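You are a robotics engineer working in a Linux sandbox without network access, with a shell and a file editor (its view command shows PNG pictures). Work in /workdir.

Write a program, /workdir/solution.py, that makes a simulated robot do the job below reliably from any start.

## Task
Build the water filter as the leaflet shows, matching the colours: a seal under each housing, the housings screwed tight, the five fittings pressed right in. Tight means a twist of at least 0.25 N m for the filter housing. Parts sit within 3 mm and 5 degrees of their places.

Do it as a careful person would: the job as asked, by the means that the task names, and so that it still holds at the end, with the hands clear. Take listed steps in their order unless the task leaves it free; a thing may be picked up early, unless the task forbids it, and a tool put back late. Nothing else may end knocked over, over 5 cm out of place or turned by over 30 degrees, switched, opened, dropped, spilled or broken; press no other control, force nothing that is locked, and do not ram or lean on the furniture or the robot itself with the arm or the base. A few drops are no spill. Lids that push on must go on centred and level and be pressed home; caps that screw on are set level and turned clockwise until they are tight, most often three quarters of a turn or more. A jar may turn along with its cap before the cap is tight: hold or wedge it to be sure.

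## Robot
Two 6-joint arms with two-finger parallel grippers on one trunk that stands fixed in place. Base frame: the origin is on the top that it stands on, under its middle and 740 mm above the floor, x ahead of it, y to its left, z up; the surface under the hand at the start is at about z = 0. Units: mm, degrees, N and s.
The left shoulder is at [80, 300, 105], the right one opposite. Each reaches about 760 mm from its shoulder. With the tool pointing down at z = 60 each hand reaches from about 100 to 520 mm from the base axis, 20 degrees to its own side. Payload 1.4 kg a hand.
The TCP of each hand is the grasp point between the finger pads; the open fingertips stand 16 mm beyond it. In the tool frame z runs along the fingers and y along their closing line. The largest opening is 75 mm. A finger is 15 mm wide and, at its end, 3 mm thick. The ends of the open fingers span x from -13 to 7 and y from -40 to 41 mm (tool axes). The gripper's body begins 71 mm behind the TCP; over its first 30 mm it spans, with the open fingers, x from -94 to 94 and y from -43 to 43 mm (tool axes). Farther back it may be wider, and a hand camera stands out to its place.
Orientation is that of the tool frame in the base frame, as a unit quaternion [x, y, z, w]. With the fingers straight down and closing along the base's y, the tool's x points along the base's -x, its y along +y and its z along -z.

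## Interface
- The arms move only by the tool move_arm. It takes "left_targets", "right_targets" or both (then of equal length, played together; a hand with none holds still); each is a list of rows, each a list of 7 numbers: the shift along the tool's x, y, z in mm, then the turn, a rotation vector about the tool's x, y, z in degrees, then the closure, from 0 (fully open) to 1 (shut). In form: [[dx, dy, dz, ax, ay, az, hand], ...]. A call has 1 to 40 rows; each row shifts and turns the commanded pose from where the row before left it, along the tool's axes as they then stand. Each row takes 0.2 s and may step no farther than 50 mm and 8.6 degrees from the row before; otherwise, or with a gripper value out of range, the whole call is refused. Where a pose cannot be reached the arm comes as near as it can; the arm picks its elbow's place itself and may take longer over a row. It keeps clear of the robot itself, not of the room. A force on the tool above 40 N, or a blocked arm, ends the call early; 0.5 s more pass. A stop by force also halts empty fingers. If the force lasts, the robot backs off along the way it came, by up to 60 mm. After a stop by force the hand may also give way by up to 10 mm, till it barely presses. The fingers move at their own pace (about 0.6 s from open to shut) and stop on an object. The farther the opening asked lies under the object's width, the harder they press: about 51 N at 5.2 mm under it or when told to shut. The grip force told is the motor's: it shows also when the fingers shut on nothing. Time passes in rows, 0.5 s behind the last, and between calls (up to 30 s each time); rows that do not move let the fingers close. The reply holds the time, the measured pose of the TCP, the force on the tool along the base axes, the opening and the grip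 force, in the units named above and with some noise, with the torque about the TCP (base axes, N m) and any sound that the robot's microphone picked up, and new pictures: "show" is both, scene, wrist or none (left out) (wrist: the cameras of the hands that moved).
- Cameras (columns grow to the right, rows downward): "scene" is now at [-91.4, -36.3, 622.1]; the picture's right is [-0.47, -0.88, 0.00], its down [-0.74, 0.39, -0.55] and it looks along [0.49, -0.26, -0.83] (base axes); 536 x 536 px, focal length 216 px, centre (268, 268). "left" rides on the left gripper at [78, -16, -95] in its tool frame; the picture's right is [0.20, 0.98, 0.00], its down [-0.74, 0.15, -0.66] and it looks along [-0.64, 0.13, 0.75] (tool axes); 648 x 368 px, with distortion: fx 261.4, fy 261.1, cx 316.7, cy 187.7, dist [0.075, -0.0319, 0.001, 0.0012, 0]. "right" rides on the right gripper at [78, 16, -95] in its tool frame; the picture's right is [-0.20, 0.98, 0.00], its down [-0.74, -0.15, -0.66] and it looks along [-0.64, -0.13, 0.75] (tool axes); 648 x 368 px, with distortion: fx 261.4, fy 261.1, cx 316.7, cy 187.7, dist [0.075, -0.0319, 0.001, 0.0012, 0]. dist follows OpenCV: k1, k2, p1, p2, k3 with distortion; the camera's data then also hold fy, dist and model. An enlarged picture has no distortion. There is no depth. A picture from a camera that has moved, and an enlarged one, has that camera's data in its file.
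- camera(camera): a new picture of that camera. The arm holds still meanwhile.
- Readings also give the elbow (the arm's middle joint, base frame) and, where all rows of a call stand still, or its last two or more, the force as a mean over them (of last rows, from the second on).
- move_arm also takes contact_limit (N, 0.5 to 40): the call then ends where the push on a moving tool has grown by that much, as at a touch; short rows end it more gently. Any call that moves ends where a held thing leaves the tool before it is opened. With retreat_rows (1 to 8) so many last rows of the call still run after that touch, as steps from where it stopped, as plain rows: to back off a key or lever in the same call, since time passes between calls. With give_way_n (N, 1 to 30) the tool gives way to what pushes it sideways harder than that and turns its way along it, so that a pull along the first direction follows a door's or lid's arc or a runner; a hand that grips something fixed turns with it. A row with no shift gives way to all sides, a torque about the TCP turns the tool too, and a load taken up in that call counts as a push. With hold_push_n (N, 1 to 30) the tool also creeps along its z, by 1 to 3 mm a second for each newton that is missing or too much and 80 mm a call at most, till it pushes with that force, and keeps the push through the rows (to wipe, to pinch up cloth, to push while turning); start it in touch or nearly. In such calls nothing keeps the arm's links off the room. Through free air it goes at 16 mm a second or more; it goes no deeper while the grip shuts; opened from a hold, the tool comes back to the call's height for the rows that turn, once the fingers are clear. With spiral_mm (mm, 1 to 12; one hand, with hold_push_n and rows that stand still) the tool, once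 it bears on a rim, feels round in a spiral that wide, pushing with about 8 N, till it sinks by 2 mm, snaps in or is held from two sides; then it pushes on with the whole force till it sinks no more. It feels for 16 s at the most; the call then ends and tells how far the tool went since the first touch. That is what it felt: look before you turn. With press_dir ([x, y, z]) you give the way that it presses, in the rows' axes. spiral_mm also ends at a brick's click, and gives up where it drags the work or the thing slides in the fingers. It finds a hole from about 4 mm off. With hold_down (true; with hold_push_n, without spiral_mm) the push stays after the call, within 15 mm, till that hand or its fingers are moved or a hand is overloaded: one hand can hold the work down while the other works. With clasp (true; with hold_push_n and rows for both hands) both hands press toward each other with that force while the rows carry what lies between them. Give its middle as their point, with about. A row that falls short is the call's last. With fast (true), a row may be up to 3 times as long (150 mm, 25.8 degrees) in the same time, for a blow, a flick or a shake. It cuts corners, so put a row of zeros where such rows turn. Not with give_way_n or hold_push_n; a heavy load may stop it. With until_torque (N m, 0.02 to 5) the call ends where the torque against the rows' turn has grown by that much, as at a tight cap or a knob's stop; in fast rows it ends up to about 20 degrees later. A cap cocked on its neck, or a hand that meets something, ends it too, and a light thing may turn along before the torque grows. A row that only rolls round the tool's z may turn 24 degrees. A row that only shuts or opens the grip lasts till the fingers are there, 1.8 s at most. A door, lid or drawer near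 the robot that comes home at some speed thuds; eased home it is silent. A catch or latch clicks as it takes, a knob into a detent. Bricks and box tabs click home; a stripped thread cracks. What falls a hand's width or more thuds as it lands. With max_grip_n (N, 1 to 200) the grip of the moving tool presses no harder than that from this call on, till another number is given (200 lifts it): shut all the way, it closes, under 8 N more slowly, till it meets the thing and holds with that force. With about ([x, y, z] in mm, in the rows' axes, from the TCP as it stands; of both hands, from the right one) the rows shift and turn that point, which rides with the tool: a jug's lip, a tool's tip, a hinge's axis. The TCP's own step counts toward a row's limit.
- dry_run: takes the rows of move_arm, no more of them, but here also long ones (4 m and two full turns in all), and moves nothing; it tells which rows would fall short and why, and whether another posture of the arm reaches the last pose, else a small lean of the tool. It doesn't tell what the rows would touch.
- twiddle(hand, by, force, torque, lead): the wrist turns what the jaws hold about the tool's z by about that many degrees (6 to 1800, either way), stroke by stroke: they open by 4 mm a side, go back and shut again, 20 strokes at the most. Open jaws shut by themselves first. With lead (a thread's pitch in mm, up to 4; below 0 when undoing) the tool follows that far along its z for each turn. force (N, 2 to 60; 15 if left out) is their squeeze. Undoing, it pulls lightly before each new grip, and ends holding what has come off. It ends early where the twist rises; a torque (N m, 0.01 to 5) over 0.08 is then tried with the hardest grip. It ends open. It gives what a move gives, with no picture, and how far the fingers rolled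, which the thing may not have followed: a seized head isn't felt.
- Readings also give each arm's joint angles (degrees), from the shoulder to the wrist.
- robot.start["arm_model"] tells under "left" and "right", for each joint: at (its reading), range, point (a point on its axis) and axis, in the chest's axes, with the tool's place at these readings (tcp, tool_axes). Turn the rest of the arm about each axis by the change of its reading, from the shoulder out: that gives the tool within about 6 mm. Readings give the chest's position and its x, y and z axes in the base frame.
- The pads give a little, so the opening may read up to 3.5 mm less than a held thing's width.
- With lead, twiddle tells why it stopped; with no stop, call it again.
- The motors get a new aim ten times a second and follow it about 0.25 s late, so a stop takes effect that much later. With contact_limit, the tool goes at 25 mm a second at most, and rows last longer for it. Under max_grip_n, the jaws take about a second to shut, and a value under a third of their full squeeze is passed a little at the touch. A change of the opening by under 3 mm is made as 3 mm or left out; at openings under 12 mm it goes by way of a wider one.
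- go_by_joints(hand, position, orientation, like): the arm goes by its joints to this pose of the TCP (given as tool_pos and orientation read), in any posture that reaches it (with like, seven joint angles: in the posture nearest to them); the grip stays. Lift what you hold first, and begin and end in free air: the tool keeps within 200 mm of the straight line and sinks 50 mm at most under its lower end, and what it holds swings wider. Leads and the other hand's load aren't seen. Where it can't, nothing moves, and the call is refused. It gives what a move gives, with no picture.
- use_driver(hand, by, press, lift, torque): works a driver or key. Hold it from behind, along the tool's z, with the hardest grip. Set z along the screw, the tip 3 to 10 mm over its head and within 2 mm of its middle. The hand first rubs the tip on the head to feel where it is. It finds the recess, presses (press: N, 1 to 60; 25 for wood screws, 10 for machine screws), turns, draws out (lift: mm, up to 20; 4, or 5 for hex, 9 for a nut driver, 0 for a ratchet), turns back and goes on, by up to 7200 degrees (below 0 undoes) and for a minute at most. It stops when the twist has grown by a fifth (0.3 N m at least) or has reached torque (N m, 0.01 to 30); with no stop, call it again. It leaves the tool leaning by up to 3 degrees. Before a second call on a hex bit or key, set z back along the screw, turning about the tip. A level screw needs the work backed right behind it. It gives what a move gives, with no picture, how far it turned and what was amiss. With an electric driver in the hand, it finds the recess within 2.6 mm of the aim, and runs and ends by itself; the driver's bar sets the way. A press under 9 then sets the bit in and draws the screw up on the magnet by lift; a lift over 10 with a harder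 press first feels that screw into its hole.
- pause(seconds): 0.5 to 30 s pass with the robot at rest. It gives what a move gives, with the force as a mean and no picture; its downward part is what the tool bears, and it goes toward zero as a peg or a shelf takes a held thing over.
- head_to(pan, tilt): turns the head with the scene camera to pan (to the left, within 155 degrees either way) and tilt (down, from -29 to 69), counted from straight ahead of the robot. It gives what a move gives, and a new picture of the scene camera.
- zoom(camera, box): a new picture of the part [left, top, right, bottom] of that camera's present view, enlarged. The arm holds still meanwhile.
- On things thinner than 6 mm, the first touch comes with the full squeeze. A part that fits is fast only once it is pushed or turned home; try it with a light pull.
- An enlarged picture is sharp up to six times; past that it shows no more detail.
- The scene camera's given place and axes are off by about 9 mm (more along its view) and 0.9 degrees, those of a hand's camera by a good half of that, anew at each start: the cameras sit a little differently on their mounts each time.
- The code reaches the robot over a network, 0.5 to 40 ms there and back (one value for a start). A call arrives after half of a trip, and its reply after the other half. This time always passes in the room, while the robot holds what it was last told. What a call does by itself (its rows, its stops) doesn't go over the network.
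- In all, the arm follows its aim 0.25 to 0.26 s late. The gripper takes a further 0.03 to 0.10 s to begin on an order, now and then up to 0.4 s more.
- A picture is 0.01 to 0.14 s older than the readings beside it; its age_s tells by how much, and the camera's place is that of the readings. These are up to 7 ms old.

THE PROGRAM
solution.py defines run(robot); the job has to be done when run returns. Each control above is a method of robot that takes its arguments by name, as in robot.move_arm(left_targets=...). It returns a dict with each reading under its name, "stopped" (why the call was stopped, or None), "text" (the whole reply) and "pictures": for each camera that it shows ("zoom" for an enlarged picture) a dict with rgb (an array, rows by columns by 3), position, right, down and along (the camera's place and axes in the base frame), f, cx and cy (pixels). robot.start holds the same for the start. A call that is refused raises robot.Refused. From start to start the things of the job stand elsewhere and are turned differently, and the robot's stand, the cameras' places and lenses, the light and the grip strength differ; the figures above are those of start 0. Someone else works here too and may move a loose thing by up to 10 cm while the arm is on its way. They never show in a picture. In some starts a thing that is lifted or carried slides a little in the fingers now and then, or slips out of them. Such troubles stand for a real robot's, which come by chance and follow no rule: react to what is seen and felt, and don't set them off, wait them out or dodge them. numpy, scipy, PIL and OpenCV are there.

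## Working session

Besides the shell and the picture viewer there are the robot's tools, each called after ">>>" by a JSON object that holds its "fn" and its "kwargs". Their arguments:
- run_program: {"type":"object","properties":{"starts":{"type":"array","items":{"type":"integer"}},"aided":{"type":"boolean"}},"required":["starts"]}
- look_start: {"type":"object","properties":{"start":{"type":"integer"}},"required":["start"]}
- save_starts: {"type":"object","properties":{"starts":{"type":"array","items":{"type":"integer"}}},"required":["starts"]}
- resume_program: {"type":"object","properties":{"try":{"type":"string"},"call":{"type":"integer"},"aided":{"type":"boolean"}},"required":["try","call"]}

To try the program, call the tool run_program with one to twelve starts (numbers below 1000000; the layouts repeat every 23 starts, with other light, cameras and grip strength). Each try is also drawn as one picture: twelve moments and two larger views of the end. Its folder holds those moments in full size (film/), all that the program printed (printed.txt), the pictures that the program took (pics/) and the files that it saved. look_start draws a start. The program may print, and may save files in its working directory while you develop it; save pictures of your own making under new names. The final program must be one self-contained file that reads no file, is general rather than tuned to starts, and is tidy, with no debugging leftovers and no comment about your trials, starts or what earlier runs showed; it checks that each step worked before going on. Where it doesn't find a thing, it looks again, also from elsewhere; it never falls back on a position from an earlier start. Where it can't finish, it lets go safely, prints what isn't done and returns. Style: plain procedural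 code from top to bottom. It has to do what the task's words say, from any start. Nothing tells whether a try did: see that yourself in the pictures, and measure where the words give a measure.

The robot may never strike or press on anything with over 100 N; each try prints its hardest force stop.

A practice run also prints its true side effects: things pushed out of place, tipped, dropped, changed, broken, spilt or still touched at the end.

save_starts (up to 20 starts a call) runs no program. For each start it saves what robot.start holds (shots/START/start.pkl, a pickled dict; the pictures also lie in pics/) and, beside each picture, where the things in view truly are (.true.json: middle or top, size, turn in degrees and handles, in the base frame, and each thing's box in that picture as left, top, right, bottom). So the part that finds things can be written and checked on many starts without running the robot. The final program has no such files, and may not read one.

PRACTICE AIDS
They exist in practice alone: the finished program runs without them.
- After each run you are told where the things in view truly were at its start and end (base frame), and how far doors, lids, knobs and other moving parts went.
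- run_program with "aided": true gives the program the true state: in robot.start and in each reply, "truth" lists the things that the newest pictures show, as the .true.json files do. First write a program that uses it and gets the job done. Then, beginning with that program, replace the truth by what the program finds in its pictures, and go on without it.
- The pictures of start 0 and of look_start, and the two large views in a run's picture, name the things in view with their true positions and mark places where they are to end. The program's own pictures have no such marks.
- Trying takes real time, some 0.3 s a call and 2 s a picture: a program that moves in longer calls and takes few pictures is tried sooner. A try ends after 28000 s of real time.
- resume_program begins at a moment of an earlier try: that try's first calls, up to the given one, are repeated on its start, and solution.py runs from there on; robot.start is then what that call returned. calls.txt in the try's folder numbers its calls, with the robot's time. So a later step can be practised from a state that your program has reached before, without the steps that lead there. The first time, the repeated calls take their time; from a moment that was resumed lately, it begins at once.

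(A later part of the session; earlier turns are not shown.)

```bash
cd /workdir; cat src/i_grasps.py src/j_search.py
```

```text
# ---------------------------------------------------------------- choosing how to hold a thing

SPINS = turn(2, np.arange(24) * 15 * DEG)
LIFT = 25
RELAY_COST, HANGING_COST = 3.5, 30
TIGHTEST = np.array([-4, -2, -9, 3])  # the least gaps, and room at the joints, that are considered at all


def own_gap(kind, tools, balls):
    centres = balls[:, :3] @ np.swapaxes(tools[..., :3, :3], -1, -2) + tools[..., None, :3, 3]
    return np.min([(distance(solid, centres) - balls[:, 3]).min(-1) for solid in SHAPES[kind]['solids']], 0)


def ways_off(kind, G, width, opening, cost):
    """A grip with each way in which the hand can come off the thing: straight back, or sideways if that is shorter."""
    found, steps = [], np.arange(20, 105, 5)[:, None]
    for way in ((0, 0, -1), (-.94, 0, -.34), (.94, 0, -.34)):
        clear = own_gap(kind, G @ shift(*(steps * way).T), hand_balls('right', width / 2)) > 3
        far = steps[clear.argmax() if clear.any() else -1] + 8
        if not found or far < size(found[0].back) - 10 and own_gap(kind, G @ shift(*far * way / 2), hand_balls('right', opening)) > 3:
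            found.append(SimpleNamespace(tool=G, width=width, opening=opening, cost=cost + .5 * bool(found), back=far * way, odd=False))
        if size(found[0].back) < 55:
            break
    return found


def all_grasps(kind, grips):
    """The grips in which the open hand is clear of the thing and only the fingertips touch it when they close."""
    def fits(G, width, opening):
        backs = hand_balls('right', width)
        return own_gap(kind, G, hand_balls('right', min(opening + 3, 75))) > 3.5 and own_gap(kind, G, backs[backs[:, 2] < -15]) > -1

    return np.array([grasp for G, width, opening, cost in grips if kind == 'seal' or fits(G, width, opening)
                     for grasp in ways_off(kind, G, width, opening, cost)])


GRASPS = {kind: all_grasps(kind, m['grips']) for kind, m in SHAPES.items() if m['grips']}


def hands():
    return [hand for hand, arm in now.arms.items() if arm.usable]


def lowest(tools, balls):
    return (tools[..., 2, :3] @ balls[:, :3].T + tools[..., 2, 3:] - balls[:, 3]).min(-1)


def rate(hand, tools, backs, balls, rise, solids, slack=0):
    """What it costs to have the tool at these poses, to rise from there and to back off; inf where it cannot.

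    With slack, poses that fail by less than that many mm or degrees get a cost too.
    """
    cost, ok = np.full(len(tools), np.inf), np.nonzero(lowest(tools, balls) > .5)[0]
    if len(ok):
        ok = ok[inverse(hand, tools[ok])[1] > (3 - slack) * DEG]
    if not len(ok):
        return cost
    tools, backs = tools[ok], backs[ok]
    poses = [tools] + [tools @ shift(*backs.T * part) for part in (1, .5) if backs.any()]
    q, room = inverse(hand, np.stack(poses + [raised(tools, rise / part) for part in (1, 2) if rise > 50 * (part - 1)]))
    gap = np.c_[np.full((len(ok), 3), 99.), room.min(0) / DEG]
    for postures in q:
        left = (gap > TIGHTEST - slack).all(1)
        if left.any():
            gap[left, :3] = np.minimum(gap[left, :3], clearance(hand, postures[left], balls, solids))
    view = np.arcsin(tools[:, 2, :3] @ unit(now.arms[hand].eye[:3, 3])) / DEG
    tips, rest, _, room = gap.T
    short = np.c_[(9 - tips) / 4, (1 - tips) * 1.5, (18 - rest) / 5, 4 - rest, (14 - room) / 8, 4 - room, (36 - view) / 20]
    cost[ok] = np.where((gap > TIGHTEST - slack).all(1), (np.maximum(short, 0) ** 2).sum(1), np.inf)
    for T in (T for who, T in now.failures if who == hand):
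        askew = 3 - (tools[:, :3, :3] * T[:3, :3]).sum((1, 2))
        cost[ok] += 3 * np.exp(-(size(tools[:, :3, 3] - T[:3, 3]) / 150) ** 2 - askew / (20 * DEG) ** 2)
    return cost


def rate_holds(hand, thing, poses, grasps, rise, spare=99):
    """The cost of holding a thing at each of the poses by each of the grasps (the last axis)."""
    cost, solids = np.full(poses.shape[:-2] + (len(grasps),), np.inf), obstacles(hand, [thing])
    openings = np.array([min(grasp.width + spare, grasp.opening) for grasp in grasps])
    for opening in np.unique(openings):
        some, balls = np.nonzero(openings == opening)[0], hand_balls(hand, opening)
        tools = poses[..., None, :, :] @ np.array([grasps[k].tool for k in some])
        backs = np.resize([grasps[k].back for k in some], tools.shape[:-2] + (3,))
        balls = balls[balls[:, 2] < 8] if thing.kind == 'seal' and not grasps[some[0]].odd else balls
        cost[..., some] = rate(hand, tools.reshape(-1, 4, 4), backs.reshape(-1, 3), balls, rise, solids).reshape(tools.shape[:-2])
    return cost


def spun(kind, poses):
    """The poses, each turned about the thing's axis in all the ways that make no difference."""
    return poses[..., None, :, :] @ (SPINS if SHAPES[kind]['round'] else SPINS[:1])


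def rate_picks(hand, thing, poses, grasps):
    return rate_holds(hand, thing, spun(thing.kind, poses), grasps, LIFT) + [grasp.cost for grasp in grasps]


def rate_pushes(hand, poses, grasps, force=36):
    """The cost of pushing on a thing at each of the poses by each of the grasps; over 20 where the arm would refuse."""
    q = inverse(hand, poses[..., None, :, :] @ np.array([grasp.tool for grasp in grasps]))[0]
    beyond = force * spring(hand, q, poses[..., None, :3, 3])
    refused = (leeway(hand, q + beyond) < 8) | (inverse(hand, forward(hand, q + beyond))[1] < 0)
    ahead = size((forward(hand, q + beyond) - forward(hand, q))[..., :3, 3])
    return (size(beyond[..., 3:]) / (14 * DEG)) ** 2 + (ahead / 120) ** 2 + 20 * refused


def rate_view(kind, camera):
    """What it costs that a camera at this pose from a held thing misses the seat under it, or cannot tell how it tilts."""
    _, down, along = apply(inv(camera), (0, 0, -10))
    head_on = {'housing': 55 - size(camera[:2, 3]), 'spout': (36 if camera[1, 3] > 0 else 50) - abs(camera[0, 3])}.get(kind, 0)
    return min(max(-down / max(along, 1) - .4, 0) / .1, 5) ** 2 + (max(head_on, 0) / 12) ** 2


def rate_seats(hand, thing, seat, grasps):
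    """The cost of each spin (rows) and grasp at the seat; a thing that is not round has to be turned right afterwards."""
    m, poses = SHAPES[thing.kind], raised(now.base @ seat.pose, seat.short) @ SPINS
    cost = rate_holds(hand, thing, poses, grasps, seat.rise - seat.short, 9)
    if thing.kind in SOCKETS:
        cost += np.minimum(rate_pushes(hand, poses, grasps) / 2, 5) + rate_pushes(hand, poses, grasps, seat.push)
    cost += [rate_view(thing.kind, grasp.tool @ now.arms[hand].eye) for grasp in grasps]
    if not m['round']:
        top = m['dots'][m['dots'][:, 2] > 24]
        gap = gaps(np.swapaxes(poses[:, :3, :3] @ top.T, 1, 2) + poses[:, None, :3, 3], np.ones(len(top)), obstacles(hand, [thing]))
        angle = abs(untwist(SPINS)[:, 5])
        cost += np.where(gap.min(1) > 6, 2.5 * (angle > 0) + angle, np.inf)[:, None]
    return cost


def cheapest(cost, count):
    order = np.argsort(cost)[:count]
    return order[np.isfinite(cost[order])]


def widest(kind):
    """The largest opening with which the fingers take a thing by one of its parts only."""
    return {'seal': 24, 'spout': 39}.get(kind, 75)


def straddled(kind, local, margin):
    """The leftmost and rightmost of a thing's points that lie between the fingers, taken as larger by a margin."""
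    local = local.astype('f')
    points = SHAPES[kind]['fine'].astype('f') @ np.swapaxes(local[:, :3, :3], 1, 2) + local[:, None, :3, 3]
    x, y, z = np.moveaxis(points, -1, 0)
    inside = (x < 7 + margin) & (x > np.interp(z, FINGER_Z, FINGER_BACK) - margin) & (z < 16 + 1.5 * margin) & (abs(y) < widest(kind) / 2 + 10)
    heights = [np.where(inside, side * y, -99) for side in (-1, 1)]
    weights = [np.exp((height - height.max(1, keepdims=True)) / .7) for height in heights]
    return [np.einsum('ij,ijk->ik', weight, points) / weight.sum(1)[:, None] * inside.any(1)[:, None] for weight in weights]


def odd_grasps(hand, thing):
    """Grasps at any angle, on any part of a thing, that get it out of a narrow place; found by trying and improving."""
    kind, solids, pose = thing.kind, obstacles(hand, [thing]), thing.pose
    points = apply(pose, SHAPES[kind]['fine'])
    count, back = min(6000, 1500000 // len(points)), np.array([0, 0, -40])
    tries = np.c_[RNG.choice(points, count) + RNG.normal(0, 3, (count, 3)),
                  RNG.uniform(-1, 1, (count, 5)) * [np.pi, 40 * DEG, 65 * DEG, 5, 4]]
    for spread in (.16, .12, .08, .06, .04, .03, .02, 0):
        yaw, roll, pitch, spare, aside = tries[:, 3:].T
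        tools = shift(*tries[:, :3].T) @ turn(2, yaw) @ turn(0, roll) @ turn(1, np.pi + pitch) @ shift(0, 0, -11)
        left, right = (end[:, 1] for end in straddled(kind, inv(tools) @ pose, 2))
        tools = tools @ shift(0, (left + right) / 2 + aside, 0)
        openings = np.clip((right - left + 14 + spare) // 3 * 3, 15, widest(kind))
        cost = np.zeros(len(tries))
        for opening in np.unique(openings):
            some, balls = openings == opening, hand_balls(hand, opening)
            tools[some] = raised(tools[some], np.maximum(1 - lowest(tools[some], balls), 0))
            cost[some] = rate(hand, tools[some], np.resize(back, (some.sum(), 3)), balls, LIFT, solids, 400 * max(spread - .03, 0))
        local = inv(tools) @ pose
        (left, right), (one, other) = (straddled(kind, local, margin) for margin in (2, -3.3))
        width, own = other[:, 1] - one[:, 1], 14
        for fault in (np.maximum(6 - openings / 2 - left[:, 1], 0) / 2, np.maximum(6 - openings / 2 + right[:, 1], 0) / 2,
                      (right[:, 1] - left[:, 1] - width) / 1.5, size((other - one)[:, ::2]) / np.maximum(width, 10) / .2,
                      (one + other)[:, 1] / 6, 2 * np.maximum((4 if kind == 'seal' else 8) - width, 0),
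                      np.maximum(8 - own_gap(kind, inv(local), PALM), 0) / 2, size(local[:, :3] @ (*SHAPES[kind]['centre'], 1)) / 40):
            own = own + fault ** 2
        ranked = cheapest(cost + own, len(cost))
        _, first = np.unique(np.round(local[ranked, 2, :3] * 1.5), axis=0, return_index=True)
        best = ranked[np.union1d(np.arange(len(ranked))[:12], np.sort(first)[:12])]
        if not len(best):
            return []
        tries = np.r_[tries[best], tries[best].repeat(28, 0) + RNG.normal(0, spread, (28 * len(best), 8)) * [20, 20, 12, 2, 1, 1.5, 10, 8]]
    return [SimpleNamespace(tool=inv(local[k]), width=width[k], opening=openings[k], cost=own[k], back=back, odd=True)
            for k in ranked[np.sort(first)[:5]] if own[k] < 40]


def free_places(thing, rest, count):
    """Poses in which a thing can rest like this on the table, with room all round."""
    m, poses = SHAPES[thing.kind], turn(2, RNG.uniform(0, 2 * np.pi, 12 * count)) @ rest
    poses[:, :2, 3] += RNG.uniform((110, -560), (560, 240), (12 * count, 2)) - poses[:, :2, :3] @ m['centre']
    dots = np.swapaxes(poses[:, :3, :3] @ m['dots'].T, 1, 2) + poses[:, None, :3, 3]
    return poses[gaps(dots, np.full(len(m['dots']), 6.), obstacles('right', [thing])).min(1) > ROOMY - 1][:count]


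def hanging(kind, grasp):
    """The pose over the table from which a thing in this grasp best falls into a handy rest, after what that costs."""
    m, (roll, pitch) = SHAPES[kind], np.mgrid[-50:51:10, -50:51:10].reshape(2, -1) * DEG
    tools = turn(0, roll) @ turn(1, np.pi + pitch)
    poses = tools @ inv(grasp.tool)
    foot = (poses[:, 2, :3] @ m['corners'].T).min(1) + poses[:, 2, 3]
    drop = np.maximum(foot + 2 - lowest(tools, hand_balls('right', grasp.opening)), 0)
    askew = np.arccos(np.clip(spun(kind, m['rests'])[..., 2, :3] @ poses[:, 2, :3].T, -1, 1)).min(1)
    cost = ((askew / (25 * DEG)) ** 2 + 6 * (np.arange(len(askew)) > 1)[:, None]).min(0) + (drop / 10) ** 2 + 2 * (roll ** 2 + pitch ** 2)
    return cost.min(), raised(poses, drop - foot)[cost.argmin()]


def plan_relay(thing, seat, options, enough, rests):
    """Of options (hand, grasps, their costs): the best way to lay a thing down where it can be taken to its seat."""
    grasps, best = GRASPS[thing.kind], None
    seats = {hand: rate_seats(hand, thing, seat, grasps).min(0) for hand in hands()}
    for batch in range(12):
        rest = rests[batch % len(rests)]
        above = [lowest(spun(thing.kind, rest) @ grasp.tool, hand_balls('right', grasp.opening)).max() > .5 for grasp in grasps]
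        places = free_places(thing, rest, 70)
        there = [rate_holds(hand, thing, spun(thing.kind, raised(places, 2)), held, LIFT, 9) + cost for hand, held, cost in options]
        ok = cheapest(np.min([cost.min((1, 2)) for cost in there], 0), 40)
        onward = np.full(len(ok), 40.) + abs(places[ok, 1, 3] - now.base[1, 3]) / 50
        for hand, at_seat in seats.items():
            some = cheapest(np.where(above, at_seat + [grasp.cost for grasp in grasps] + 2 * RNG.random(len(grasps)), np.inf), 16)
            if len(some) and len(ok):
                cost = rate_picks(hand, thing, places[ok], grasps[some]) + at_seat[some] + thing.trouble[hand]
                onward = np.minimum(onward, cost.min((1, 2)))
        for (hand, held, _), cost in zip(options, there):
            source = now.arms[hand].tool if thing.pose is None else thing.pose
            way = size(places[ok, :2, 3] - source[:2, 3])[:, None, None] / [80 if grasp.odd else 400 for grasp in held]
            total = cost[ok] + onward[:, None, None] + way + RELAY_COST * (1 + thing.relays) + 3 * (thing.kind in SOCKETS and rest[2, 2] > .9)
            if total.min(initial=np.inf) < (best.cost if best else np.inf):
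                k, spin, g = np.unravel_index(total.argmin(), total.shape)
                best = SimpleNamespace(cost=total.min(), thing=thing, hand=hand, grasp=held[g], place=spun(thing.kind, places[ok[k]])[spin])
        if best and batch and best.cost < enough + RELAY_COST * thing.relays + min(cost.min() for cost in seats.values()) + batch / 2:
            break
    return best


def in_rack(thing):
    return thing.kind == 'spout' and thing.pose[2, 2] > .9 and bool(things_of('rack'))


def plan_fetch(things, seat):
    """The best thing, hand and grasp for a seat, going there at once or by way of a place on the table."""
    grasps, plans, options = GRASPS[things[0].kind], [], {}
    seats = {hand: rate_seats(hand, things[0], seat, grasps).min(0) for hand in hands()}
    for k, thing in enumerate(things):
        picks = {hand: rate_picks(hand, thing, thing.pose, grasps).min(0) + thing.trouble[hand] for hand in hands()}
        cramped = min(cost.min() for cost in picks.values()) > 18 and not in_rack(thing)
        for hand, cost in picks.items():
            plans += [SimpleNamespace(cost=(cost + seats[hand])[g], thing=thing, hand=hand, grasp=grasps[g], place=None)
                      for g in cheapest(cost + seats[hand], 1)]
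            some = np.r_[grasps[cheapest(cost + RNG.random(len(cost)), 14)], odd_grasps(hand, thing) if cramped else []]
            if len(some):
                options.setdefault(k, []).append((hand, some, rate_picks(hand, thing, thing.pose, some).min(0) + thing.trouble[hand]))
    for k, choice in options.items():
        least = min(cost.min() for _, _, cost in choice) + RELAY_COST + 2
        if all(plan.cost > least + RELAY_COST * things[k].relays + min(cost.min() for cost in seats.values()) for plan in plans):
            plans += filter(None, [plan_relay(things[k], seat, choice, least, SHAPES[things[k].kind]['rests'][:2])])
            for hand, some, costs in choice:
                for grasp, cost in zip(some, costs):
                    more, place = hanging(things[k].kind, grasp)
                    plans += [SimpleNamespace(cost=cost + more + HANGING_COST, thing=things[k], hand=hand, grasp=grasp, place=place)] * int(cost < np.inf)
    return min(plans, key=lambda plan: plan.cost, default=None)


# ---------------------------------------------------------------- finding things again

def squared(grasp, T):
    """The pose in the hand nearest to T that the flat pads leave to a thing that is gripped across its axis."""
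    T = twist([0, 0, 0, *np.cross(T[:3, 2], unit(T[:3, 2] * [1, 0, 1]))]) @ T
    return shift(0, inv(grasp.tool)[1, 3] - T[1, 3], 0) @ T


def sight_held(hand, p):
    """Finds the held thing in its hand's picture, where it may have slid, and tells whether it is still there."""
    arm = now.arms[hand]
    kind, view, down = arm.held.kind, inv(arm.eye), -arm.tool[2, :3] * [1, 0, 1]
    m, small, loose = SHAPES[kind], kind in SOCKETS and kind != 'spout', kind == 'seal' or arm.grasp.odd
    spread = ((3, 3, 2, 8, 8, 8) if loose else (2, 1, 2, 1.5, 1.5, 2) if small
              else (5, .7, 5, 1, 8, 1) if kind == 'spout' else (3, 1, 3, 2, 6, 2))

    def fit(guess, handicap):
        prior = belief(guess, inv(guess)[:3, 3], spread, m['round'] or kind == 'spout')
        T, score, _ = track(m, view @ guess, p, [6, 4, 2.5, 1.5, 1, .6][small:5 + (kind == 'spout')], prior)
        return score - handicap, T

    def jogged(T):
        return twist(RNG.normal(0, [1.5, 0, 2, 0, 4 * DEG, 0])) @ T @ turn(2, RNG.normal(0, 5 * DEG))

    was = arm.in_hand if loose else squared(arm.grasp, arm.in_hand)
    fits = [fit(was, 0)]
    if fits[0][0] < (.36 if small else .55):
        fits += [fit(shift(*slide * down) @ turn(1, tilt * DEG) @ was @ turn(2, swing * DEG), .2 if small else .08)
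                 for slide in (-7, 0, 7, 14, 21) for tilt in (-12, 0, 12) for swing in ((-15, 0, 15) if kind == 'spout' else (0,))]
    for _ in range(12 * (kind == 'spout')):
        fits.append(fit(jogged(squared(arm.grasp, arm.eye @ best_first(fits)[0][1])), .015))
    score, T = best_first(fits)[0]
    print('  held', len(now.log), f'{score:.2f}', untwist(arm.eye @ T @ inv(arm.in_hand))[:3], f'{angle_between((arm.eye @ T)[:3, 2], arm.in_hand[:3, 2]) / DEG:.1f}', arm.opening)  #dbg
    now.notes.append(('fit', len(now.log), kind, T, score))  #dbg
    if arm.opening > 3 and score > .28:
        arm.in_hand = arm.eye @ T
    return arm.opening > (3 if score > .28 else max(3, .7 * arm.width))


def move_base(T):
    for thing in now.things:
        if thing.seat:
            thing.pose = T @ inv(now.base) @ thing.pose
    now.base = T


def forget(thing, spot):
    now.things = [it for it in now.things if it is not thing]
    now.hints.append((thing.kind, spot, 110))
    now.stale = True


def review(p, but=None):
    """Notices tall loose things that are no longer where they were."""
    for thing in things_of('housing', *NECKS):
        if thing is not but and not thing.seat and thing.pose is not None:
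            shown, share = agreement(p, thing.kind, thing.pose)
            print('  review', len(now.log), thing.kind, middle(thing), f'{shown:.2f} {share:.2f}') if shown > .6 and share < .45 else 0  #dbg
            if shown > .6 and share < .2:
                forget(thing, middle(thing))


def observe(hand, but=None):
    """A hand picture with all that is known entered in it, but for one thing; 'base' is the base's pose as it shows it."""
    arm, p = now.arms[hand], look(hand)
    if arm.held:
        p['held'] = sight_held(hand, p)
        account_for(p, arm.held.kind, arm.tool @ arm.in_hand)
    for thing in now.things:
        if thing is not but and thing.pose is not None:
            account_for(p, thing.kind, thing.pose)
    T, score, info = sight_base(p, 1)
    p['base'], p['base seen'] = p['pose'] @ T if score > .35 else now.base, score > .35
    moved = untwist(inv(now.base) @ p['base'])
    doubt = np.diag(np.linalg.inv(info[np.ix_([0, 1, 5], [0, 1, 5])] + 1e-6 * np.eye(3))) ** .5 / [.5, .5, .25 * DEG]
    trusty = score > .5 and doubt.max() < 1 and size(arm.force) < 7 and size(p['base'][:3, 3] - p['pose'][:3, 3]) < 330
    if trusty and (size(moved[:2]) > 4 or abs(moved[5]) > 1.5 * DEG):
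        print('  BASE MOVED', len(now.log), f'{score:.2f}', moved * [1, 1, 1, 57, 57, 57])  #dbg
        move_base(levelled(p['base']))
    p['base shown'] = agreement(p, 'base', now.base)[0]
    account_for(p, 'base', p['base'])
    p['base score'] = score  #dbg
    review(p, but)
    return p


def refit(p, thing, T):
    """Fits a thing again from the pose T, also nearer and farther, as the hand may be lower or higher than it is thought to be.

    Gives a score in which the colours count too, the pose as it is seen, and how far that lies above where the thing rests.
    """
    kind, m, points = thing.kind, SHAPES[thing.kind], apply(T, SHAPES[thing.kind]['fine'])
    floor = max(points[:, 2].min(), 0) * (gaps(points, np.zeros(len(points)), obstacles('right', [thing])).min() < 5)
    T = settle(kind, T, p, [10, 6, 4], (20, 20, 1.5, 2, 2, 90))[1]
    ray, tilt = apply(T, m['centre']) - p['pose'][:3, 3], 8 if abs(m['rests'][:, 2, 2] - T[2, 2]).min() > .03 else 2
    fits = [settle(kind, shift(*ray * rise / min(ray[2], -60)) @ T, p, [4, 2.5, 1.5, 1], (20, 20, 2.5, tilt, tilt, 90))
            for rise in (0, -12, -6, 6)[:1 if kind == 'spout' else 4]]
    score, T = best_first([(score - .004 * abs(S - T)[2, 3], S) for score, S in fits])[0]
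    return score + .3 * (agreement(p, kind, T)[1] - .5) + dial_bonus(p, kind, T), T, apply(T, m['fine'])[:, 2].min() - floor


def resight(p, thing, enough):
    """Finds a loose thing again in a picture, where it was or near there; tells whether it did so with enough of a score."""
    kind = thing.kind
    score, T, error = refit(p, thing, thing.pose)
    score -= .2 * (kind == 'spout')
    for fits in candidates(kind, p, middle(thing), 130):
        near = [S for other, S in best_first(fits) if other > max(.25, score - .4) and plausible(kind, S, thing)
                and (score < .4 or size(apply(S, SHAPES[kind]['centre']) - middle(thing)) < 40)]
        for other, S, height in (refit(p, thing, S) for S in near[:3]):
            if other - .05 > score:
                score, T, error = other - .05, S, height
        if score > SURE + .1:
            break
    now.notes.append(('fit', len(now.log), kind, inv(p['pose']) @ T, score))  #dbg
    print('  seen', len(now.log), kind, f'{score:.2f} {agreement(p, kind, T)[1]:.2f}', apply(T, SHAPES[kind]['centre']), apply(T, SHAPES[kind]['centre']) - middle(thing), T[:3, 2], f'{error:.1f}')  #dbg
    if score > enough:
        along = T[:3, 2] @ thing.pose[:3, 2]
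        thing.pose, thing.error = raised(T @ END_FOR_END if kind == 'housing' and along < 0 else T, -error), error
        if kind == 'housing':
            thing.doubtful = thing.doubtful or abs(along) < .8
            check_ends(dict(p, pose=raised(p['pose'], -error)), thing)
    return score > enough


def tells_turn(thing, cameras):
    """Whether cameras at these poses show a seated thing whole, and from where its turn can be told, if that matters."""
    m, local = SHAPES[thing.kind], inv(cameras) @ thing.pose
    x, y, z = np.moveaxis(local[..., :3, :3] @ m['dots'].T + local[..., :3, 3:], -2, 0)
    framed = ((abs(x) < 1.1 * z) & (y > -.66 * z) & (y < .3 * z))[..., m['dots'][:, 2] > 24].all(-1)
    return framed & (abs(unit(inv(local)[..., :3, 3] - m['dots'].max(0) * UP)[..., 0]) < .75) | m['round'] | (not thing.seat)


def stand_off(hand, thing):
    """Brings a hand's camera to where it sees a thing well, this hand's if it can; gives that hand."""
    near, spot = 120 + SHAPES[thing.kind]['reach'] / 2, apply(thing.pose, SHAPES[thing.kind]['dots'].mean(0))
    for far, steep in ((near + 110, 55), (near + 200, 75)):
        for viewer in sorted(hands(), key=lambda other: other != hand):
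            choice = viewpoints(viewer, spot, near, far, steep * DEG, 25)
            choice = choice[tells_turn(thing, forward(viewer, choice) @ now.arms[viewer].eye)]
            if len(choice) and attempt(travel, viewer, choice[abs(size((choice - now.arms[viewer].q) * SWEEP) - 160).argmin()]):
                return viewer
    return hand


def relocate(hand, thing):
    """Finds a loose thing again from here or else from nearby, or gives it up for lost; tells whether it was found."""
    if resight(observe(hand, thing), thing, CLEAR - .12 * (thing.kind == 'spout')):
        return True
    if resight(observe(stand_off(hand, thing), thing), thing, .42):
        return True
    forget(thing, middle(thing))
    return False


def look_into(thing):
    """Looks at one end of a housing, to tell its mouth from its bottom."""
    options = [(abs(unit((forward(hand, q) @ now.arms[hand].eye)[:3, 3] - middle(thing)) @ thing.pose[:3, 2]), hand, q)
               for hand in hands() for q in viewpoints(hand, middle(thing), 190, 300, 60 * DEG, 45)]
    for _, hand, q in sorted(options, key=lambda option: -option[0] - RNG.uniform(0, .1))[:3]:
        if thing.doubtful and attempt(travel, hand, q) and not relocate(hand, thing):
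            break
    thing.doubtful = False


def overview(p):
    """Enters the robot and all that is known into a scene picture."""
    p['pose'] = now.scene['pose']
    mask_robot(p)
    account_for(p, 'base', now.base)
    for thing in now.things:
        account_for(p, thing.kind, thing.pose)
    return p


def rescan():
    """Parks the arms and goes over the table again with the scene camera."""
    for hand in SIDE:
        park(hand)
    find_things(overview(mosaic()), now.base[:3, 3], 520)
    now.stale = False


def in_sight(camera, spots, tops):
    """How well a hand's camera at this pose shows each of the spots, given the heights of what stands on the table."""
    x, y, z = apply(inv(camera), spots).T
    shown = (abs(x) < z) & (y > -.6 * z) & (y < .25 * z)
    for height in (20, 28, 45, 70, 100, 135):
        point = spots + (camera[:3, 3] - spots) * (height - spots[:, 2:]) / (camera[2, 3] - spots[:, 2:])
        i, j = np.clip((point - CELLS[0, 0])[:, :2] / CELL + .5, 0, np.array(tops.shape) - 1).astype(int).T
        shown &= tops[i, j] < height
    return shown * np.clip((480 - size(spots - camera[:3, 3])) / 240, 0, 1)


def search(views):
    """Looks for the missing things with the hands' cameras, where they are likeliest to be."""
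    tops, solids = np.zeros(CELLS.shape[:2]), obstacles('right')
    for height in (4, 20, 28, 45, 70, 100, 135):
        tops[np.min([distance(solid, CELLS + [0, 0, height]) for solid in solids], 0) < 0] = height
    x, y = CELLS[..., 0], CELLS[..., 1]
    spaced = (x % 20 == 0) & (y % 20 == 0) & (x > 20) & (y > now.wall) & (y < 300) & (now.fields[0][2] > 0) & (tops < 40)
    spots = CELLS[spaced] + (tops[spaced, None] + 8) * UP
    usual, left = (.06 + now.unseen[spaced] + (now.fields[1][2][spaced] < 9)) * (tops[spaced] == 0) + .02, np.ones(len(spots))
    for _ in range(views):
        if not missing():
            break
        hope = left * (usual + sum(np.exp(-(size(spots - spot) / radius) ** 2) * 3000 / radius ** 1.7
                                   for kind, spot, radius in now.hints if kind in missing()))
        options = [(hand, q, in_sight(forward(hand, q) @ now.arms[hand].eye, spots, tops))
                   for spot in RNG.choice(spots, 5, p=hope / hope.sum()) for hand in hands()
                   for q in viewpoints(hand, spot, 170, 340, 55 * DEG, 45)[:25]]
        if options:
            hand, q, shown = max(options, key=lambda option: option[2] @ hope)
            left *= 1 - .85 * shown
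            print('  search', len(now.log), hand, missing(), (shown * hope) @ spots / (shown @ hope), f'{shown @ hope:.0f} of {hope.sum():.0f}')  #dbg
            if attempt(travel, hand, q):
                find_things(observe(hand), forward(hand, q)[:3, 3], 420)
    now.hints = [hint for hint in now.hints if hint[0] in missing()]
    map_room(now.scene)
```

```bash
cd /workdir; cat src/k_handling.py src/l_mounting.py
```

```text
# ---------------------------------------------------------------- picking things up and laying them down

GRIP_FORCE = {'seal': 14, 'yellow': 30, 'black': 30, 'orange': 30, 'housing': 40}


def reach(plan, leniency):
    """Brings the open hand in front of the thing and looks at it from there; gives the tool's pose for the grip, if that still suits."""
    hand, thing, grasp = plan.hand, plan.thing, plan.grasp
    cost = rate_picks(hand, thing, thing.pose, [grasp])[:, 0]
    tool = spun(thing.kind, thing.pose)[cost.argmin()] @ grasp.tool
    approach = inverse(hand, tool @ shift(*grasp.back))[0]
    travel(hand, approach, grasp.opening)
    if not relocate(hand, thing) or now.stale or thing.doubtful:
        return None
    tools = spun(thing.kind, thing.pose) @ grasp.tool
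    change = untwist(inv(tool) @ tools)
    again = rate_picks(hand, thing, thing.pose, [grasp])[:, 0]
    again[(size(change[:, :3]) > 12) | (size(change[:, 3:]) > 20 * DEG)] = np.inf
    if again.min() > 1.3 * cost.min() + leniency:
        return None
    if size(now.arms[hand].q - approach) > .1:
        travel(hand, inverse(hand, tools[again.argmin()] @ shift(*grasp.back))[0])
    return raised(tools[again.argmin()], thing.error)


def draw_out(hand):
    """Draws the spout out of the rack, leaning it to the rack's middle so that it does not jam; tells whether the rack stayed."""
    arm, rack = now.arms[hand], things_of('rack')[0]
    start, (foot, axis) = arm.tool, (arm.tool @ arm.in_hand)[:3, [3, 2]].T
    for lean in (4.5, 8, 2, 11):
        tilt = np.cross(axis, UP + lean * DEG * unit((rack.pose[:3, 3] - foot) * [1, 1, 0]))
        tool = shift(*foot) @ twist([0, 0, 0, *tilt]) @ shift(*-foot) @ start
        drive(hand, line(hand, raised(tool, 3)), 4)
        drive(hand, line(hand, raised(tool, LIFT)), 6)
        p = observe(hand, rack)
        _, T = max((settle('rack', raised(rack.pose, height), p, [12, 8, 5, 3, 2, 1], (15, 15, play, play / 2, play / 2, 8))
                    for height, play in ((0, 1), (0, 10), (18, 10))), key=lambda fit: fit[0])
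        print('  drawn', len(now.log), lean, f'{_:.2f}', apply(T, (*RACK_HOLES[0][:2], 0)))  #dbg
        if apply(T, (*RACK_HOLES[0][:2], 0))[2] < 10:
            return True
        drive(hand, line(hand, start), 6)
    return False


def lift(hand, tool):
    """Lifts the gripped thing, and puts it back if something heavy comes with it; tells whether it came alone."""
    drive(hand, line(hand, raised(tool, LIFT)), 10)
    alone = now.arms[hand].force[2] > -9
    if not alone:
        drive(hand, line(hand, tool), 8)
    return alone


def pick(plan, tool):
    """Grips the thing, lifts it and checks that it came along."""
    hand, thing, grasp = plan.hand, plan.thing, plan.grasp
    arm = now.arms[hand]
    thing.trouble[hand] += 2
    pinpoint(hand, tool @ shift(*grasp.back * .8), tool, (0, 0, 0), 1.5)
    drive(hand, line(hand, tool), 8, still=2)
    if short_of(hand, tool) > 2.8 and learn_sag(hand, inverse(hand, tool)[0], .6):
        drive(hand, line(hand, tool), 8, still=2)
    print('  at', len(now.log), (inv(tool) @ arm.tool)[:3, 3], arm.force)  #dbg
    if short_of(hand, tool) > 7:
        print(f'Something is in the way to the {thing.kind}')
    else:
        if thing.kind == 'seal' and not grasp.odd:
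            drive(hand, line(hand, raised(tool, -2.5)), 5, press=3.5 * (thing.pose[2, 2] > .985), still=2)
        grip(hand, 0, GRIP_FORCE.get(thing.kind, 55))
    print('  grip', len(now.log), arm.opening, grasp.width, (inv(tool) @ arm.tool)[:3, 3], arm.force)  #dbg
    if arm.closure < 1 or arm.opening < 3 or abs(arm.opening - grasp.width) > 7 and not grasp.odd:
        grip(hand, grasp.opening)
        drive(hand, line(hand, tool @ shift(*grasp.back)), 12)
        require(False, f'the fingers missed the {thing.kind}')
    in_hand = twist(untwist(inv(arm.tool) @ tool) * [1, 0, 1, 0, 1, 0]) @ inv(grasp.tool)
    arm.held, arm.in_hand, arm.grasp, arm.width = thing, in_hand, grasp, arm.opening
    arm.doubts = 2 if grasp.odd else -2 * (thing.kind == 'spout')
    racked, source, thing.pose = in_rack(thing), thing.pose, None
    if not (draw_out(hand) if racked else lift(hand, tool)):
        let_go(hand)
        require(False, f'the {thing.kind} is stuck')
    if not observe(hand)['held']:
        arm.held, thing.pose = None, source
        relocate(hand, thing)
        require(False, f'the {thing.kind} did not come along')
    thing.trouble[hand] -= 2


def check_hold(hand):
    """Notices a thing that has left the fingers."""
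    arm = now.arms[hand]
    thing = arm.held
    if not observe(hand)['held']:
        forget(thing, arm.tool[:3, 3] * [1, 1, 0])
        arm.held = None
        require(False, f'the {thing.kind} has slipped out')


def present_grasp(hand):
    arm = now.arms[hand]
    return SimpleNamespace(**dict(vars(arm.grasp), tool=inv(arm.in_hand), width=max(arm.opening, 4.7)))


def let_go(hand):
    """Opens the fingers as far as there is room, and backs off."""
    arm = now.arms[hand]
    thing, tool, solids = arm.held, arm.tool, obstacles(hand)
    thing.pose, arm.held = tool @ arm.in_hand, None
    openings = np.minimum(max(arm.opening, 5) + np.array([11, 16, 21]), 75)
    roomy = [opening for opening in openings if clearance(hand, arm.q[None], hand_balls(hand, opening), solids).min() > 5]
    grip(hand, max(roomy, default=openings[0]))
    drive(hand, line(hand, tool @ shift(*arm.grasp.back)), 10)
    return thing


def lay_down(hand, seat):
    """Lays the held thing where it can be gripped anew for its seat; failing that, as it hangs from the fingers."""
    arm = now.arms[hand]
    kind, options = arm.held.kind, [(hand, [present_grasp(hand)], np.zeros(1))]
    plan = plan_relay(arm.held, seat, options, RELAY_COST + 2, SHAPES[kind]['rests'][:2])
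    if not plan or plan.cost > 2 * HANGING_COST:
        plan = plan_relay(arm.held, seat, options, 50, [hanging(kind, present_grasp(hand))[1]]) or plan
    require(plan, f'there is no room to lay the {kind} down')
    print('  LAY', len(now.log), f'{plan.cost:.1f}', plan.place[:3, 3], plan.place[:3, 2])  #dbg
    travel(hand, inverse(hand, raised(plan.place, LIFT) @ inv(arm.in_hand))[0])
    check_hold(hand)
    tool = plan.place @ inv(arm.in_hand)
    room = min(apply(plan.place, SHAPES[kind]['corners'])[:, 2].min() + 1.5, lowest(tool, hand_balls(hand, arm.grasp.opening)) - .5)
    drive(hand, line(hand, raised(tool, -room)), 7, still=2)
    thing = let_go(hand)
    thing.pose, thing.relays = plan.place, thing.relays + 1
    relocate(hand, thing)


def fetch(kind, seat):
    """Picks up a loose thing of this kind, the one that is easiest to bring to the seat; gives the plan for it."""
    for leniency in (4, 8, 14, 22, 32, 45):
        review(overview(picture(order('camera', camera='scene')['pictures']['scene'], 'scene')))
        if now.stale:
            rescan()
            search(3)
        if all(thing.seat for thing in things_of(kind)):
            search(12)
        for thing in things_of(kind):
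            if thing.doubtful:
                look_into(thing)
        loose = [thing for thing in things_of(kind) if not thing.seat]
        require(loose, f'no {kind} is to be found')
        plan = plan_fetch(loose, seat)
        require(plan, f'the {kind} cannot be reached')
        print('PLAN', len(now.log), kind, f'{plan.cost:.1f}', plan.hand, middle(plan.thing), 'relay' * (plan.place is not None), 'odd' * plan.grasp.odd, inv(plan.grasp.tool)[:3, 2], inv(plan.grasp.tool)[:3, 3], plan.grasp.back)  #dbg
        tool = reach(plan, leniency)
        if tool is not None:
            pick(plan, tool)
            return plan
    require(False, f'the {kind} does not keep still')


# ---------------------------------------------------------------- mounting things on the base

TIGHT = .34  # N m of twist beyond that of free turning
MISSES = np.mgrid[-5.6:5.7:.35, -5.6:5.7:.35, :1].reshape(3, -1).T  # where an opening may be, from where it appears to be
TURNING = dict(GRASPS, housing=np.array([
    SimpleNamespace(tool=G, width=width, opening=opening, cost=cost, back=np.zeros(3)) for height in (97, 88, 76)
    for G, width, opening, cost in across(56, (height,), (0,), spare=14, leans=range(-60, 61, 15), cost=(97 - height) / 20)]))
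TURNING['spout'] = np.r_[  # by its neck, else by its body; the upright pipe slips in the fingers
    all_grasps('spout', [(shift(0, -36, 0) @ G, *rest) for G, *rest in across(9.4, (131,), (2,), (90, 270), 0, 24, range(-60, 61, 10))]),
    [SimpleNamespace(**dict(vars(grasp), cost=grasp.cost + (15 if grasp.width < 10 else 2))) for grasp in GRASPS['spout']]]


def seat_for(kind, colour):
    """A thing's place on the base, with heights counted from there.

    turned counts a housing's steps of ten degrees.
    It is brought in at rise, meets the rim unless it is centred to within play, is in once it is below inside,
    and is lowered to short with the given push.
    """
    if kind in SOCKETS:
        pose, heights, push = SOCKETS[kind][0] @ shift(0, 0, SOCKET_TOP - 15), (24, 15, 8.3 if kind == 'spout' else 11, 1.5, 1.1), 9
    else:
        pose = NECKS[colour] @ shift(0, 0, DECK)
        heights, push = {'seal': ((28, 15, 18, 13, 1.6), 0), 'housing': ((104, 15, 13.2, 10, 1.6), 4)}.get(kind, ((32, 23, 12, 0, 2.4), 2))
    return SimpleNamespace(kind=kind, colour=colour, pose=pose, push=push, thing=None, hand=None,
                           sits=False, snapped=False, tight=False, turned=0, **dict(zip(('rise', 'rim', 'inside', 'short', 'play'), heights)))


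def offset_from(hand, seat):
    """Looks at the held thing over its seat; gives the seat's place and the thing's offset from it."""
    arm, p = now.arms[hand], observe(hand)
    require(p['held'], f'the {seat.kind} has slipped out')
    require(p['base seen'] or p['base shown'] < .2, 'the base is not to be seen')
    place = (p['base'] @ seat.pose)[:3, 3]
    print('  off', len(now.log), f"base {p['base score']:.2f}", place - (now.base @ seat.pose)[:3, 3], (arm.tool @ arm.in_hand)[:3, 3] - place, (arm.tool @ arm.in_hand)[:2, 2] / DEG, arm.force)  #dbg
    return place, (arm.tool @ arm.in_hand)[:3, 3] - place


def push_home(hand, seat, tool):
    """Pushes the fitting that the hand holds harder and harder, till it snaps in."""
    arm, q, push = now.arms[hand], inverse(hand, tool)[0], 16
    for _ in range(7):
        seat.snapped = seat.snapped or 'snap' in drive(hand, [q], 5, press=push, still=2)['text']
        print('  push', len(now.log), f'{push:.0f}', seat.snapped, (inv(tool) @ now.arms[hand].tool)[:3, 3], now.arms[hand].force)  #dbg
        if seat.snapped or size(arm.force) > 35 or push > 36:
            break
        push += min(4.5, 36.5 - size(arm.force))
    drive(hand, [q], 12, press=1)


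def insert(hand, seat, spin):
    """Lowers the held thing into its seat, trying other spots as long as it meets the rim."""
    arm, fitting = now.arms[hand], seat.kind in SOCKETS
    odds, aim, drift = (1 + (size(MISSES) / 3.5) ** 2) ** -3, np.zeros(3), np.zeros(3)
    catches = np.exp(-(size(MISSES[:, None] - MISSES) / seat.play) ** 4)

    def tool_at(height):
        facing = arm.tool @ arm.in_hand if SHAPES[seat.kind]['round'] else now.base @ seat.pose @ spin
        return shift(*place + aim - drift + height * UP) @ turn(2, np.arctan2(facing[1, 0], facing[0, 0])) @ inv(arm.in_hand)

    planned = arm.in_hand
    place, off = offset_from(hand, seat)
    require(size(apply(arm.in_hand @ inv(planned), [(0, 0, 0), (0, 0, -60)]) - [(0, 0, 0), (0, 0, -60)]).max() < 9,
            f'the {seat.kind} has slid in the fingers')
    if seat.kind == 'housing':
        pinpoint(hand, tool_at(seat.rise), tool_at(seat.rise - 12), arm.in_hand[:3, 3], 2)
        drive(hand, line(hand, tool_at(78)), 8, still=2)
        require(short_of(hand, tool_at(78)) < 10, 'the housing has caught on the cartridge')
    for _ in range(14 if fitting else 4 if seat.kind == 'seal' else 7):
        drive(hand, line(hand, tool_at(seat.rim + 8)), 10, still=2)
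        place, off = offset_from(hand, seat)
        pinpoint(hand, tool_at(seat.rim + 4), tool_at(seat.rim - 6), arm.in_hand[:3, 3], seat.play * .6)
        path = line(hand, tool_at(seat.short - 1))
        seat.snapped = 'snap' in drive(hand, [*path, path[-1]], 5, press=[0] * len(path) + [seat.push], still=2)['text']
        place, off = offset_from(hand, seat)
        if seat.snapped or off[2] < seat.inside and size(off[:2]) < (2 if seat.kind == 'seal' else 5):
            break
        require(off[2] < seat.rim + 7, f'something is in the way of the {seat.kind}')
        drive(hand, line(hand, tool_at(seat.rim + 3)), 10)
        ray = place + off - (arm.tool @ arm.eye)[:3, 3]
        for spot, weight in ((off, .75), (aim, .4)):
            odds *= 1 - weight * np.exp(-(size(MISSES - spot * [1, 1, 0]) / seat.play) ** 4)
        odds *= np.exp(-(size(MISSES + ray * [1, 1, 0] * np.clip(seat.rim - off[2], -2, 2) / ray[2]) / 4) ** 2)
        aim, drift = MISSES[(catches @ odds).argmax()], np.clip(drift + .35 * (off - aim) * [1, 1, 0], -4, 4)
        print('  MISS', len(now.log), 'next', aim, drift)  #dbg
    else:
        require(seat.kind == 'seal', f'the {seat.kind} does not go in')
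    aim, drift = np.zeros((2, 3)) if fitting else (aim, drift)
    if fitting and rate_pushes(hand, arm.tool @ arm.in_hand, [present_grasp(hand)])[0] < 8:
        push_home(hand, seat, tool_at(0))
    elif seat.push:
        drive(hand, line(hand, tool_at(off[2] + 1))[-1:], 12)


def measure(seat):
    """The seated thing's pose from its seat, as the hand's camera shows it from here or else from nearby; None if it is not seen."""
    thing, play = seat.thing, .3 if seat.kind in SOCKETS else 1
    facing, found = levelled(inv(now.base) @ thing.pose)[:3, :3], None
    for view in range(4):
        if view:
            seat.hand = stand_off(seat.hand, thing)
        p = observe(seat.hand, thing)
        T = p['base'] @ seat.pose
        T[:3, :3] = T[:3, :3] @ facing
        yaws = [0] if SHAPES[thing.kind]['round'] else range(-40 - 40 * view, 41 + 40 * view, 10)
        guesses = [raised(T, height) @ turn(2, yaw * DEG) for height in (0, 6, 12) for yaw in yaws]
        score, S = max((settle(thing.kind, S, p, [4, 2.5, 1.5, 1], (play, play, 4, 1, 1, 20)) for S in guesses), key=lambda fit: fit[0])
        now.notes.append(('fit', len(now.log), thing.kind, inv(p['pose']) @ S, score))  #dbg
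        print('  measured', len(now.log), f"{score:.2f} base {p['base score']:.2f}", untwist(inv(p['base'] @ seat.pose) @ S) * [1, 1, 1, 57, 57, 57], tells_turn(thing, p['pose']))  #dbg
        if score > .45 and p['base seen']:
            found = inv(p['base'] @ seat.pose) @ S
            thing.pose = now.base @ seat.pose @ shift(0, 0, found[2, 3]) @ turn(2, untwist(levelled(found))[5])
            if tells_turn(thing, p['pose']):
                break
    return found


def holder():
    return next((hand for hand, arm in now.arms.items() if arm.held), None)


def still_outside(hand, seat):
    """Whether the hand still holds the thing and has not got it into its seat."""
    arm, p = now.arms[hand], observe(hand)
    off = (arm.tool @ arm.in_hand - p['base'] @ seat.pose)[:3, 3]
    return p['held'] and not seat.snapped and (off[2] > seat.inside or size(off[:2]) > 8)


def bring(seat):
    """Brings a thing to its seat, by way of the table where it has to be gripped anew, and lets go of it there."""
    for _ in range(5):
        plan = None if holder() else fetch(seat.kind, seat)
        hand = holder()
        arm = now.arms[hand]
        cost = rate_seats(hand, arm.held, seat, [present_grasp(hand)])[:, 0]
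        if arm.doubts < 2 and cost.min() < (40 if plan is None or plan.place is None else 2):
            break
        lay_down(hand, seat)
    require(arm.held, f'the {seat.kind} cannot be brought to its place')
    spin = SPINS[cost.argmin()]
    print('SEAT', len(now.log), seat.kind, f'{cost.min():.1f}', cost.argmin() * 15)  #dbg
    checkpoint('held ' + seat.kind)  #dbg
    arm.doubts += 1
    travel(hand, inverse(hand, raised(now.base @ seat.pose @ spin, seat.rise + 4) @ inv(arm.in_hand))[0])
    if arm.opening < arm.width - 3:
        check_hold(hand)
    if not attempt(insert, hand, seat, spin) and still_outside(hand, seat):
        arm.held.trouble[hand] += 1.5
        drive(hand, line(hand, raised(arm.tool, max(5, seat.rise + seat.pose[2, 3] - (arm.tool @ arm.in_hand)[2, 3]))), 10)
        require(False, f'the {seat.kind} has to be brought in anew')
    arm.held.seat, seat.thing, seat.hand = seat, arm.held, hand
    let_go(hand)


def unseat(seat, complaint):
    """Takes a thing that turns out not to be in its seat for a loose one again."""
    thing = seat.thing
    thing.seat = seat.thing = None
    seat.sits, seat.turned = False, 0
    relocate(seat.hand, thing)
    require(False, complaint)


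def mount(seat):
    """Puts a thing in its seat and checks how it sits."""
    if not seat.thing:
        bring(seat)
    found = measure(seat)
    height = found[2, 3] if found is not None else 0 if seat.kind in SOCKETS else np.inf
    if not seat.snapped and height > (13.3 if seat.kind == 'housing' else 11 if seat.kind in SOCKETS else 3):
        unseat(seat, f'the {seat.kind} does not sit right')
    seat.sits = True
    checkpoint('mounted ' + seat.kind)  #dbg


def plan_stroke(thing, angles):
    """The hand and grasp that can best turn a seated thing, and through which of the angles."""
    grasps, best = TURNING[thing.kind], (np.inf,)
    for hand in hands():
        cost = rate_holds(hand, thing, thing.pose @ turn(2, angles), grasps, 0)
        for first in range(36 if thing.kind == 'housing' else 1):
            total = (np.maximum.accumulate(cost[first:])[1:] / 2 + [grasp.cost for grasp in grasps] + thing.trouble[hand]
                     + 2.5 * angles[-1] / (angles[first + 1:, None] - angles[first]))
            last, g = np.unravel_index(total.argmin(), total.shape)
            best = min(best, (total.min(), hand, grasps[g], angles[first:first + last + 2]), key=lambda plan: plan[0])
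    require(len(best) > 1, f'the {thing.kind} cannot be turned')
    print('STROKE', len(now.log), f'{best[0]:.1f}', best[1], inv(best[2].tool)[:3, 2], inv(best[2].tool)[:3, 3], best[3][[0, -1]] / DEG)  #dbg
    return best[1:]


def close_in(hand, thing, grasp, angles):
    """Brings the open fingers round a seated thing; gives the postures that turn it through the angles."""
    tools = thing.pose @ turn(2, angles) @ grasp.tool
    path = np.array(way_out(hand, inverse(hand, tools[0])[0], hand_balls(hand, grasp.opening), obstacles(hand)))
    was = now.base @ thing.seat.pose
    travel(hand, path[-1], grasp.opening)
    drive(hand, path[-1:], 8)
    correction = shift(*(observe(hand)['base'] @ thing.seat.pose - was)[:3, 3])
    require(size(correction[:3, 3]) < 9, 'the base has moved')
    drive(hand, inverse(hand, correction @ forward(hand, path[::-1]))[0], 9, still=2)
    return inverse(hand, correction @ tools)[0]


def tighten(seat):
    """Screws a housing down, stroke by stroke, till the twist rises, and checks that it has come down."""
    thing = seat.thing
    hand, grasp, angles = plan_stroke(thing, -10 * DEG * np.arange(61))
    arm, stroke, seat.hand = now.arms[hand], close_in(hand, thing, grasp, angles), hand
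    felt, squeeze, limit, at = [.06] * 3, 26, seat.turned + 200, 0
    while felt[-1] < np.median(felt) + TIGHT and seat.turned < limit:
        if at == 0:
            grip(hand, 0, squeeze)
            require(abs(arm.opening - grasp.width) < 6, 'the fingers missed the housing')
        some = stroke[at + 1:at + (4 if seat.turned < 75 else 2)]
        drive(hand, some, 15, press=squeeze / 6, max_grip_n=squeeze)
        at, seat.turned = at + len(some), seat.turned + len(some)
        felt.append(arm.torque[2])
        print('  turn', len(now.log), seat.turned, (inv(forward(hand, some[-1])) @ arm.tool)[:3, 3], arm.force, (arm.torque * 100).round(), arm.opening)  #dbg
        if felt[-1] > np.median(felt) + TIGHT / 2:
            squeeze = min(squeeze + 10, 56)
        if at == len(stroke) - 1 and felt[-1] < np.median(felt) + TIGHT:
            drive(hand, some[-1:], 15, still=0)
            grip(hand, grasp.opening)
            drive(hand, stroke[::-1], 28, still=2)
            at = 0
    drive(hand, stroke[at:at + 1], 15, still=0)
    grip(hand, grasp.opening)
    withdraw(hand)
    found = measure(seat)
    require(seat.turned < limit and (found is None or found[2, 3] < 8), 'the housing is not tight')
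    seat.tight = True


def press(seat):
    """Grips a fitting anew that has not snapped into its socket yet, and pushes it home."""
    thing, options = seat.thing, []
    poses, grasps = spun(thing.kind, thing.pose), GRASPS[thing.kind]
    for hand in hands():
        cost = rate_holds(hand, thing, poses, grasps, 0) + rate_pushes(hand, poses, grasps) + [grasp.cost for grasp in grasps]
        options.append((cost.min() + thing.trouble[hand], hand, *np.unravel_index(cost.argmin(), cost.shape)))
    cost, hand, spin, g = min(options)
    print('PRESS', len(now.log), f'{cost:.1f}', hand, inv(grasps[g].tool)[:3, 2], inv(grasps[g].tool)[:3, 3])  #dbg
    require(cost < np.inf, f'the {thing.kind} cannot be pressed')
    thing.trouble[hand] += 4
    seat.hand = hand
    q = close_in(hand, thing, grasps[g], np.array([spin * 15 * DEG]))[0]
    grip(hand, 0, 55)
    gripped = now.arms[hand].opening > 3
    if gripped:
        push_home(hand, seat, raised(forward(hand, q), (now.base @ seat.pose - thing.pose)[2, 3]))
    grip(hand, grasps[g].opening)
    withdraw(hand)
    found = measure(seat)
    if found is None and not gripped:
        unseat(seat, f'the {thing.kind} is not in its socket')
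    require(seat.snapped or found is not None and found[2, 3] < 1.5, f'the {thing.kind} is not pressed home')
    seat.snapped = True


def align(seat):
    """Turns a fitting in its socket till it points as the leaflet shows."""
    thing = seat.thing
    for _ in range(9):
        found = measure(seat)
        require(found is not None, f'the {thing.kind} is not to be seen')
        angle = -untwist(found)[5]
        if abs(angle) < 2.2 * DEG:
            return
        seat.hand, grasp, angles = plan_stroke(thing, np.linspace(0, angle, 2 + int(abs(angle) / (10 * DEG))))
        stroke = close_in(seat.hand, thing, grasp, angles)
        grip(seat.hand, 0)
        drive(seat.hand, stroke, 8, press=1, still=2)
        thing.pose = thing.pose @ turn(2, angles[-1])
        grip(seat.hand, grasp.opening)
        withdraw(seat.hand)
    require(False, f'the {thing.kind} does not point the right way')
```

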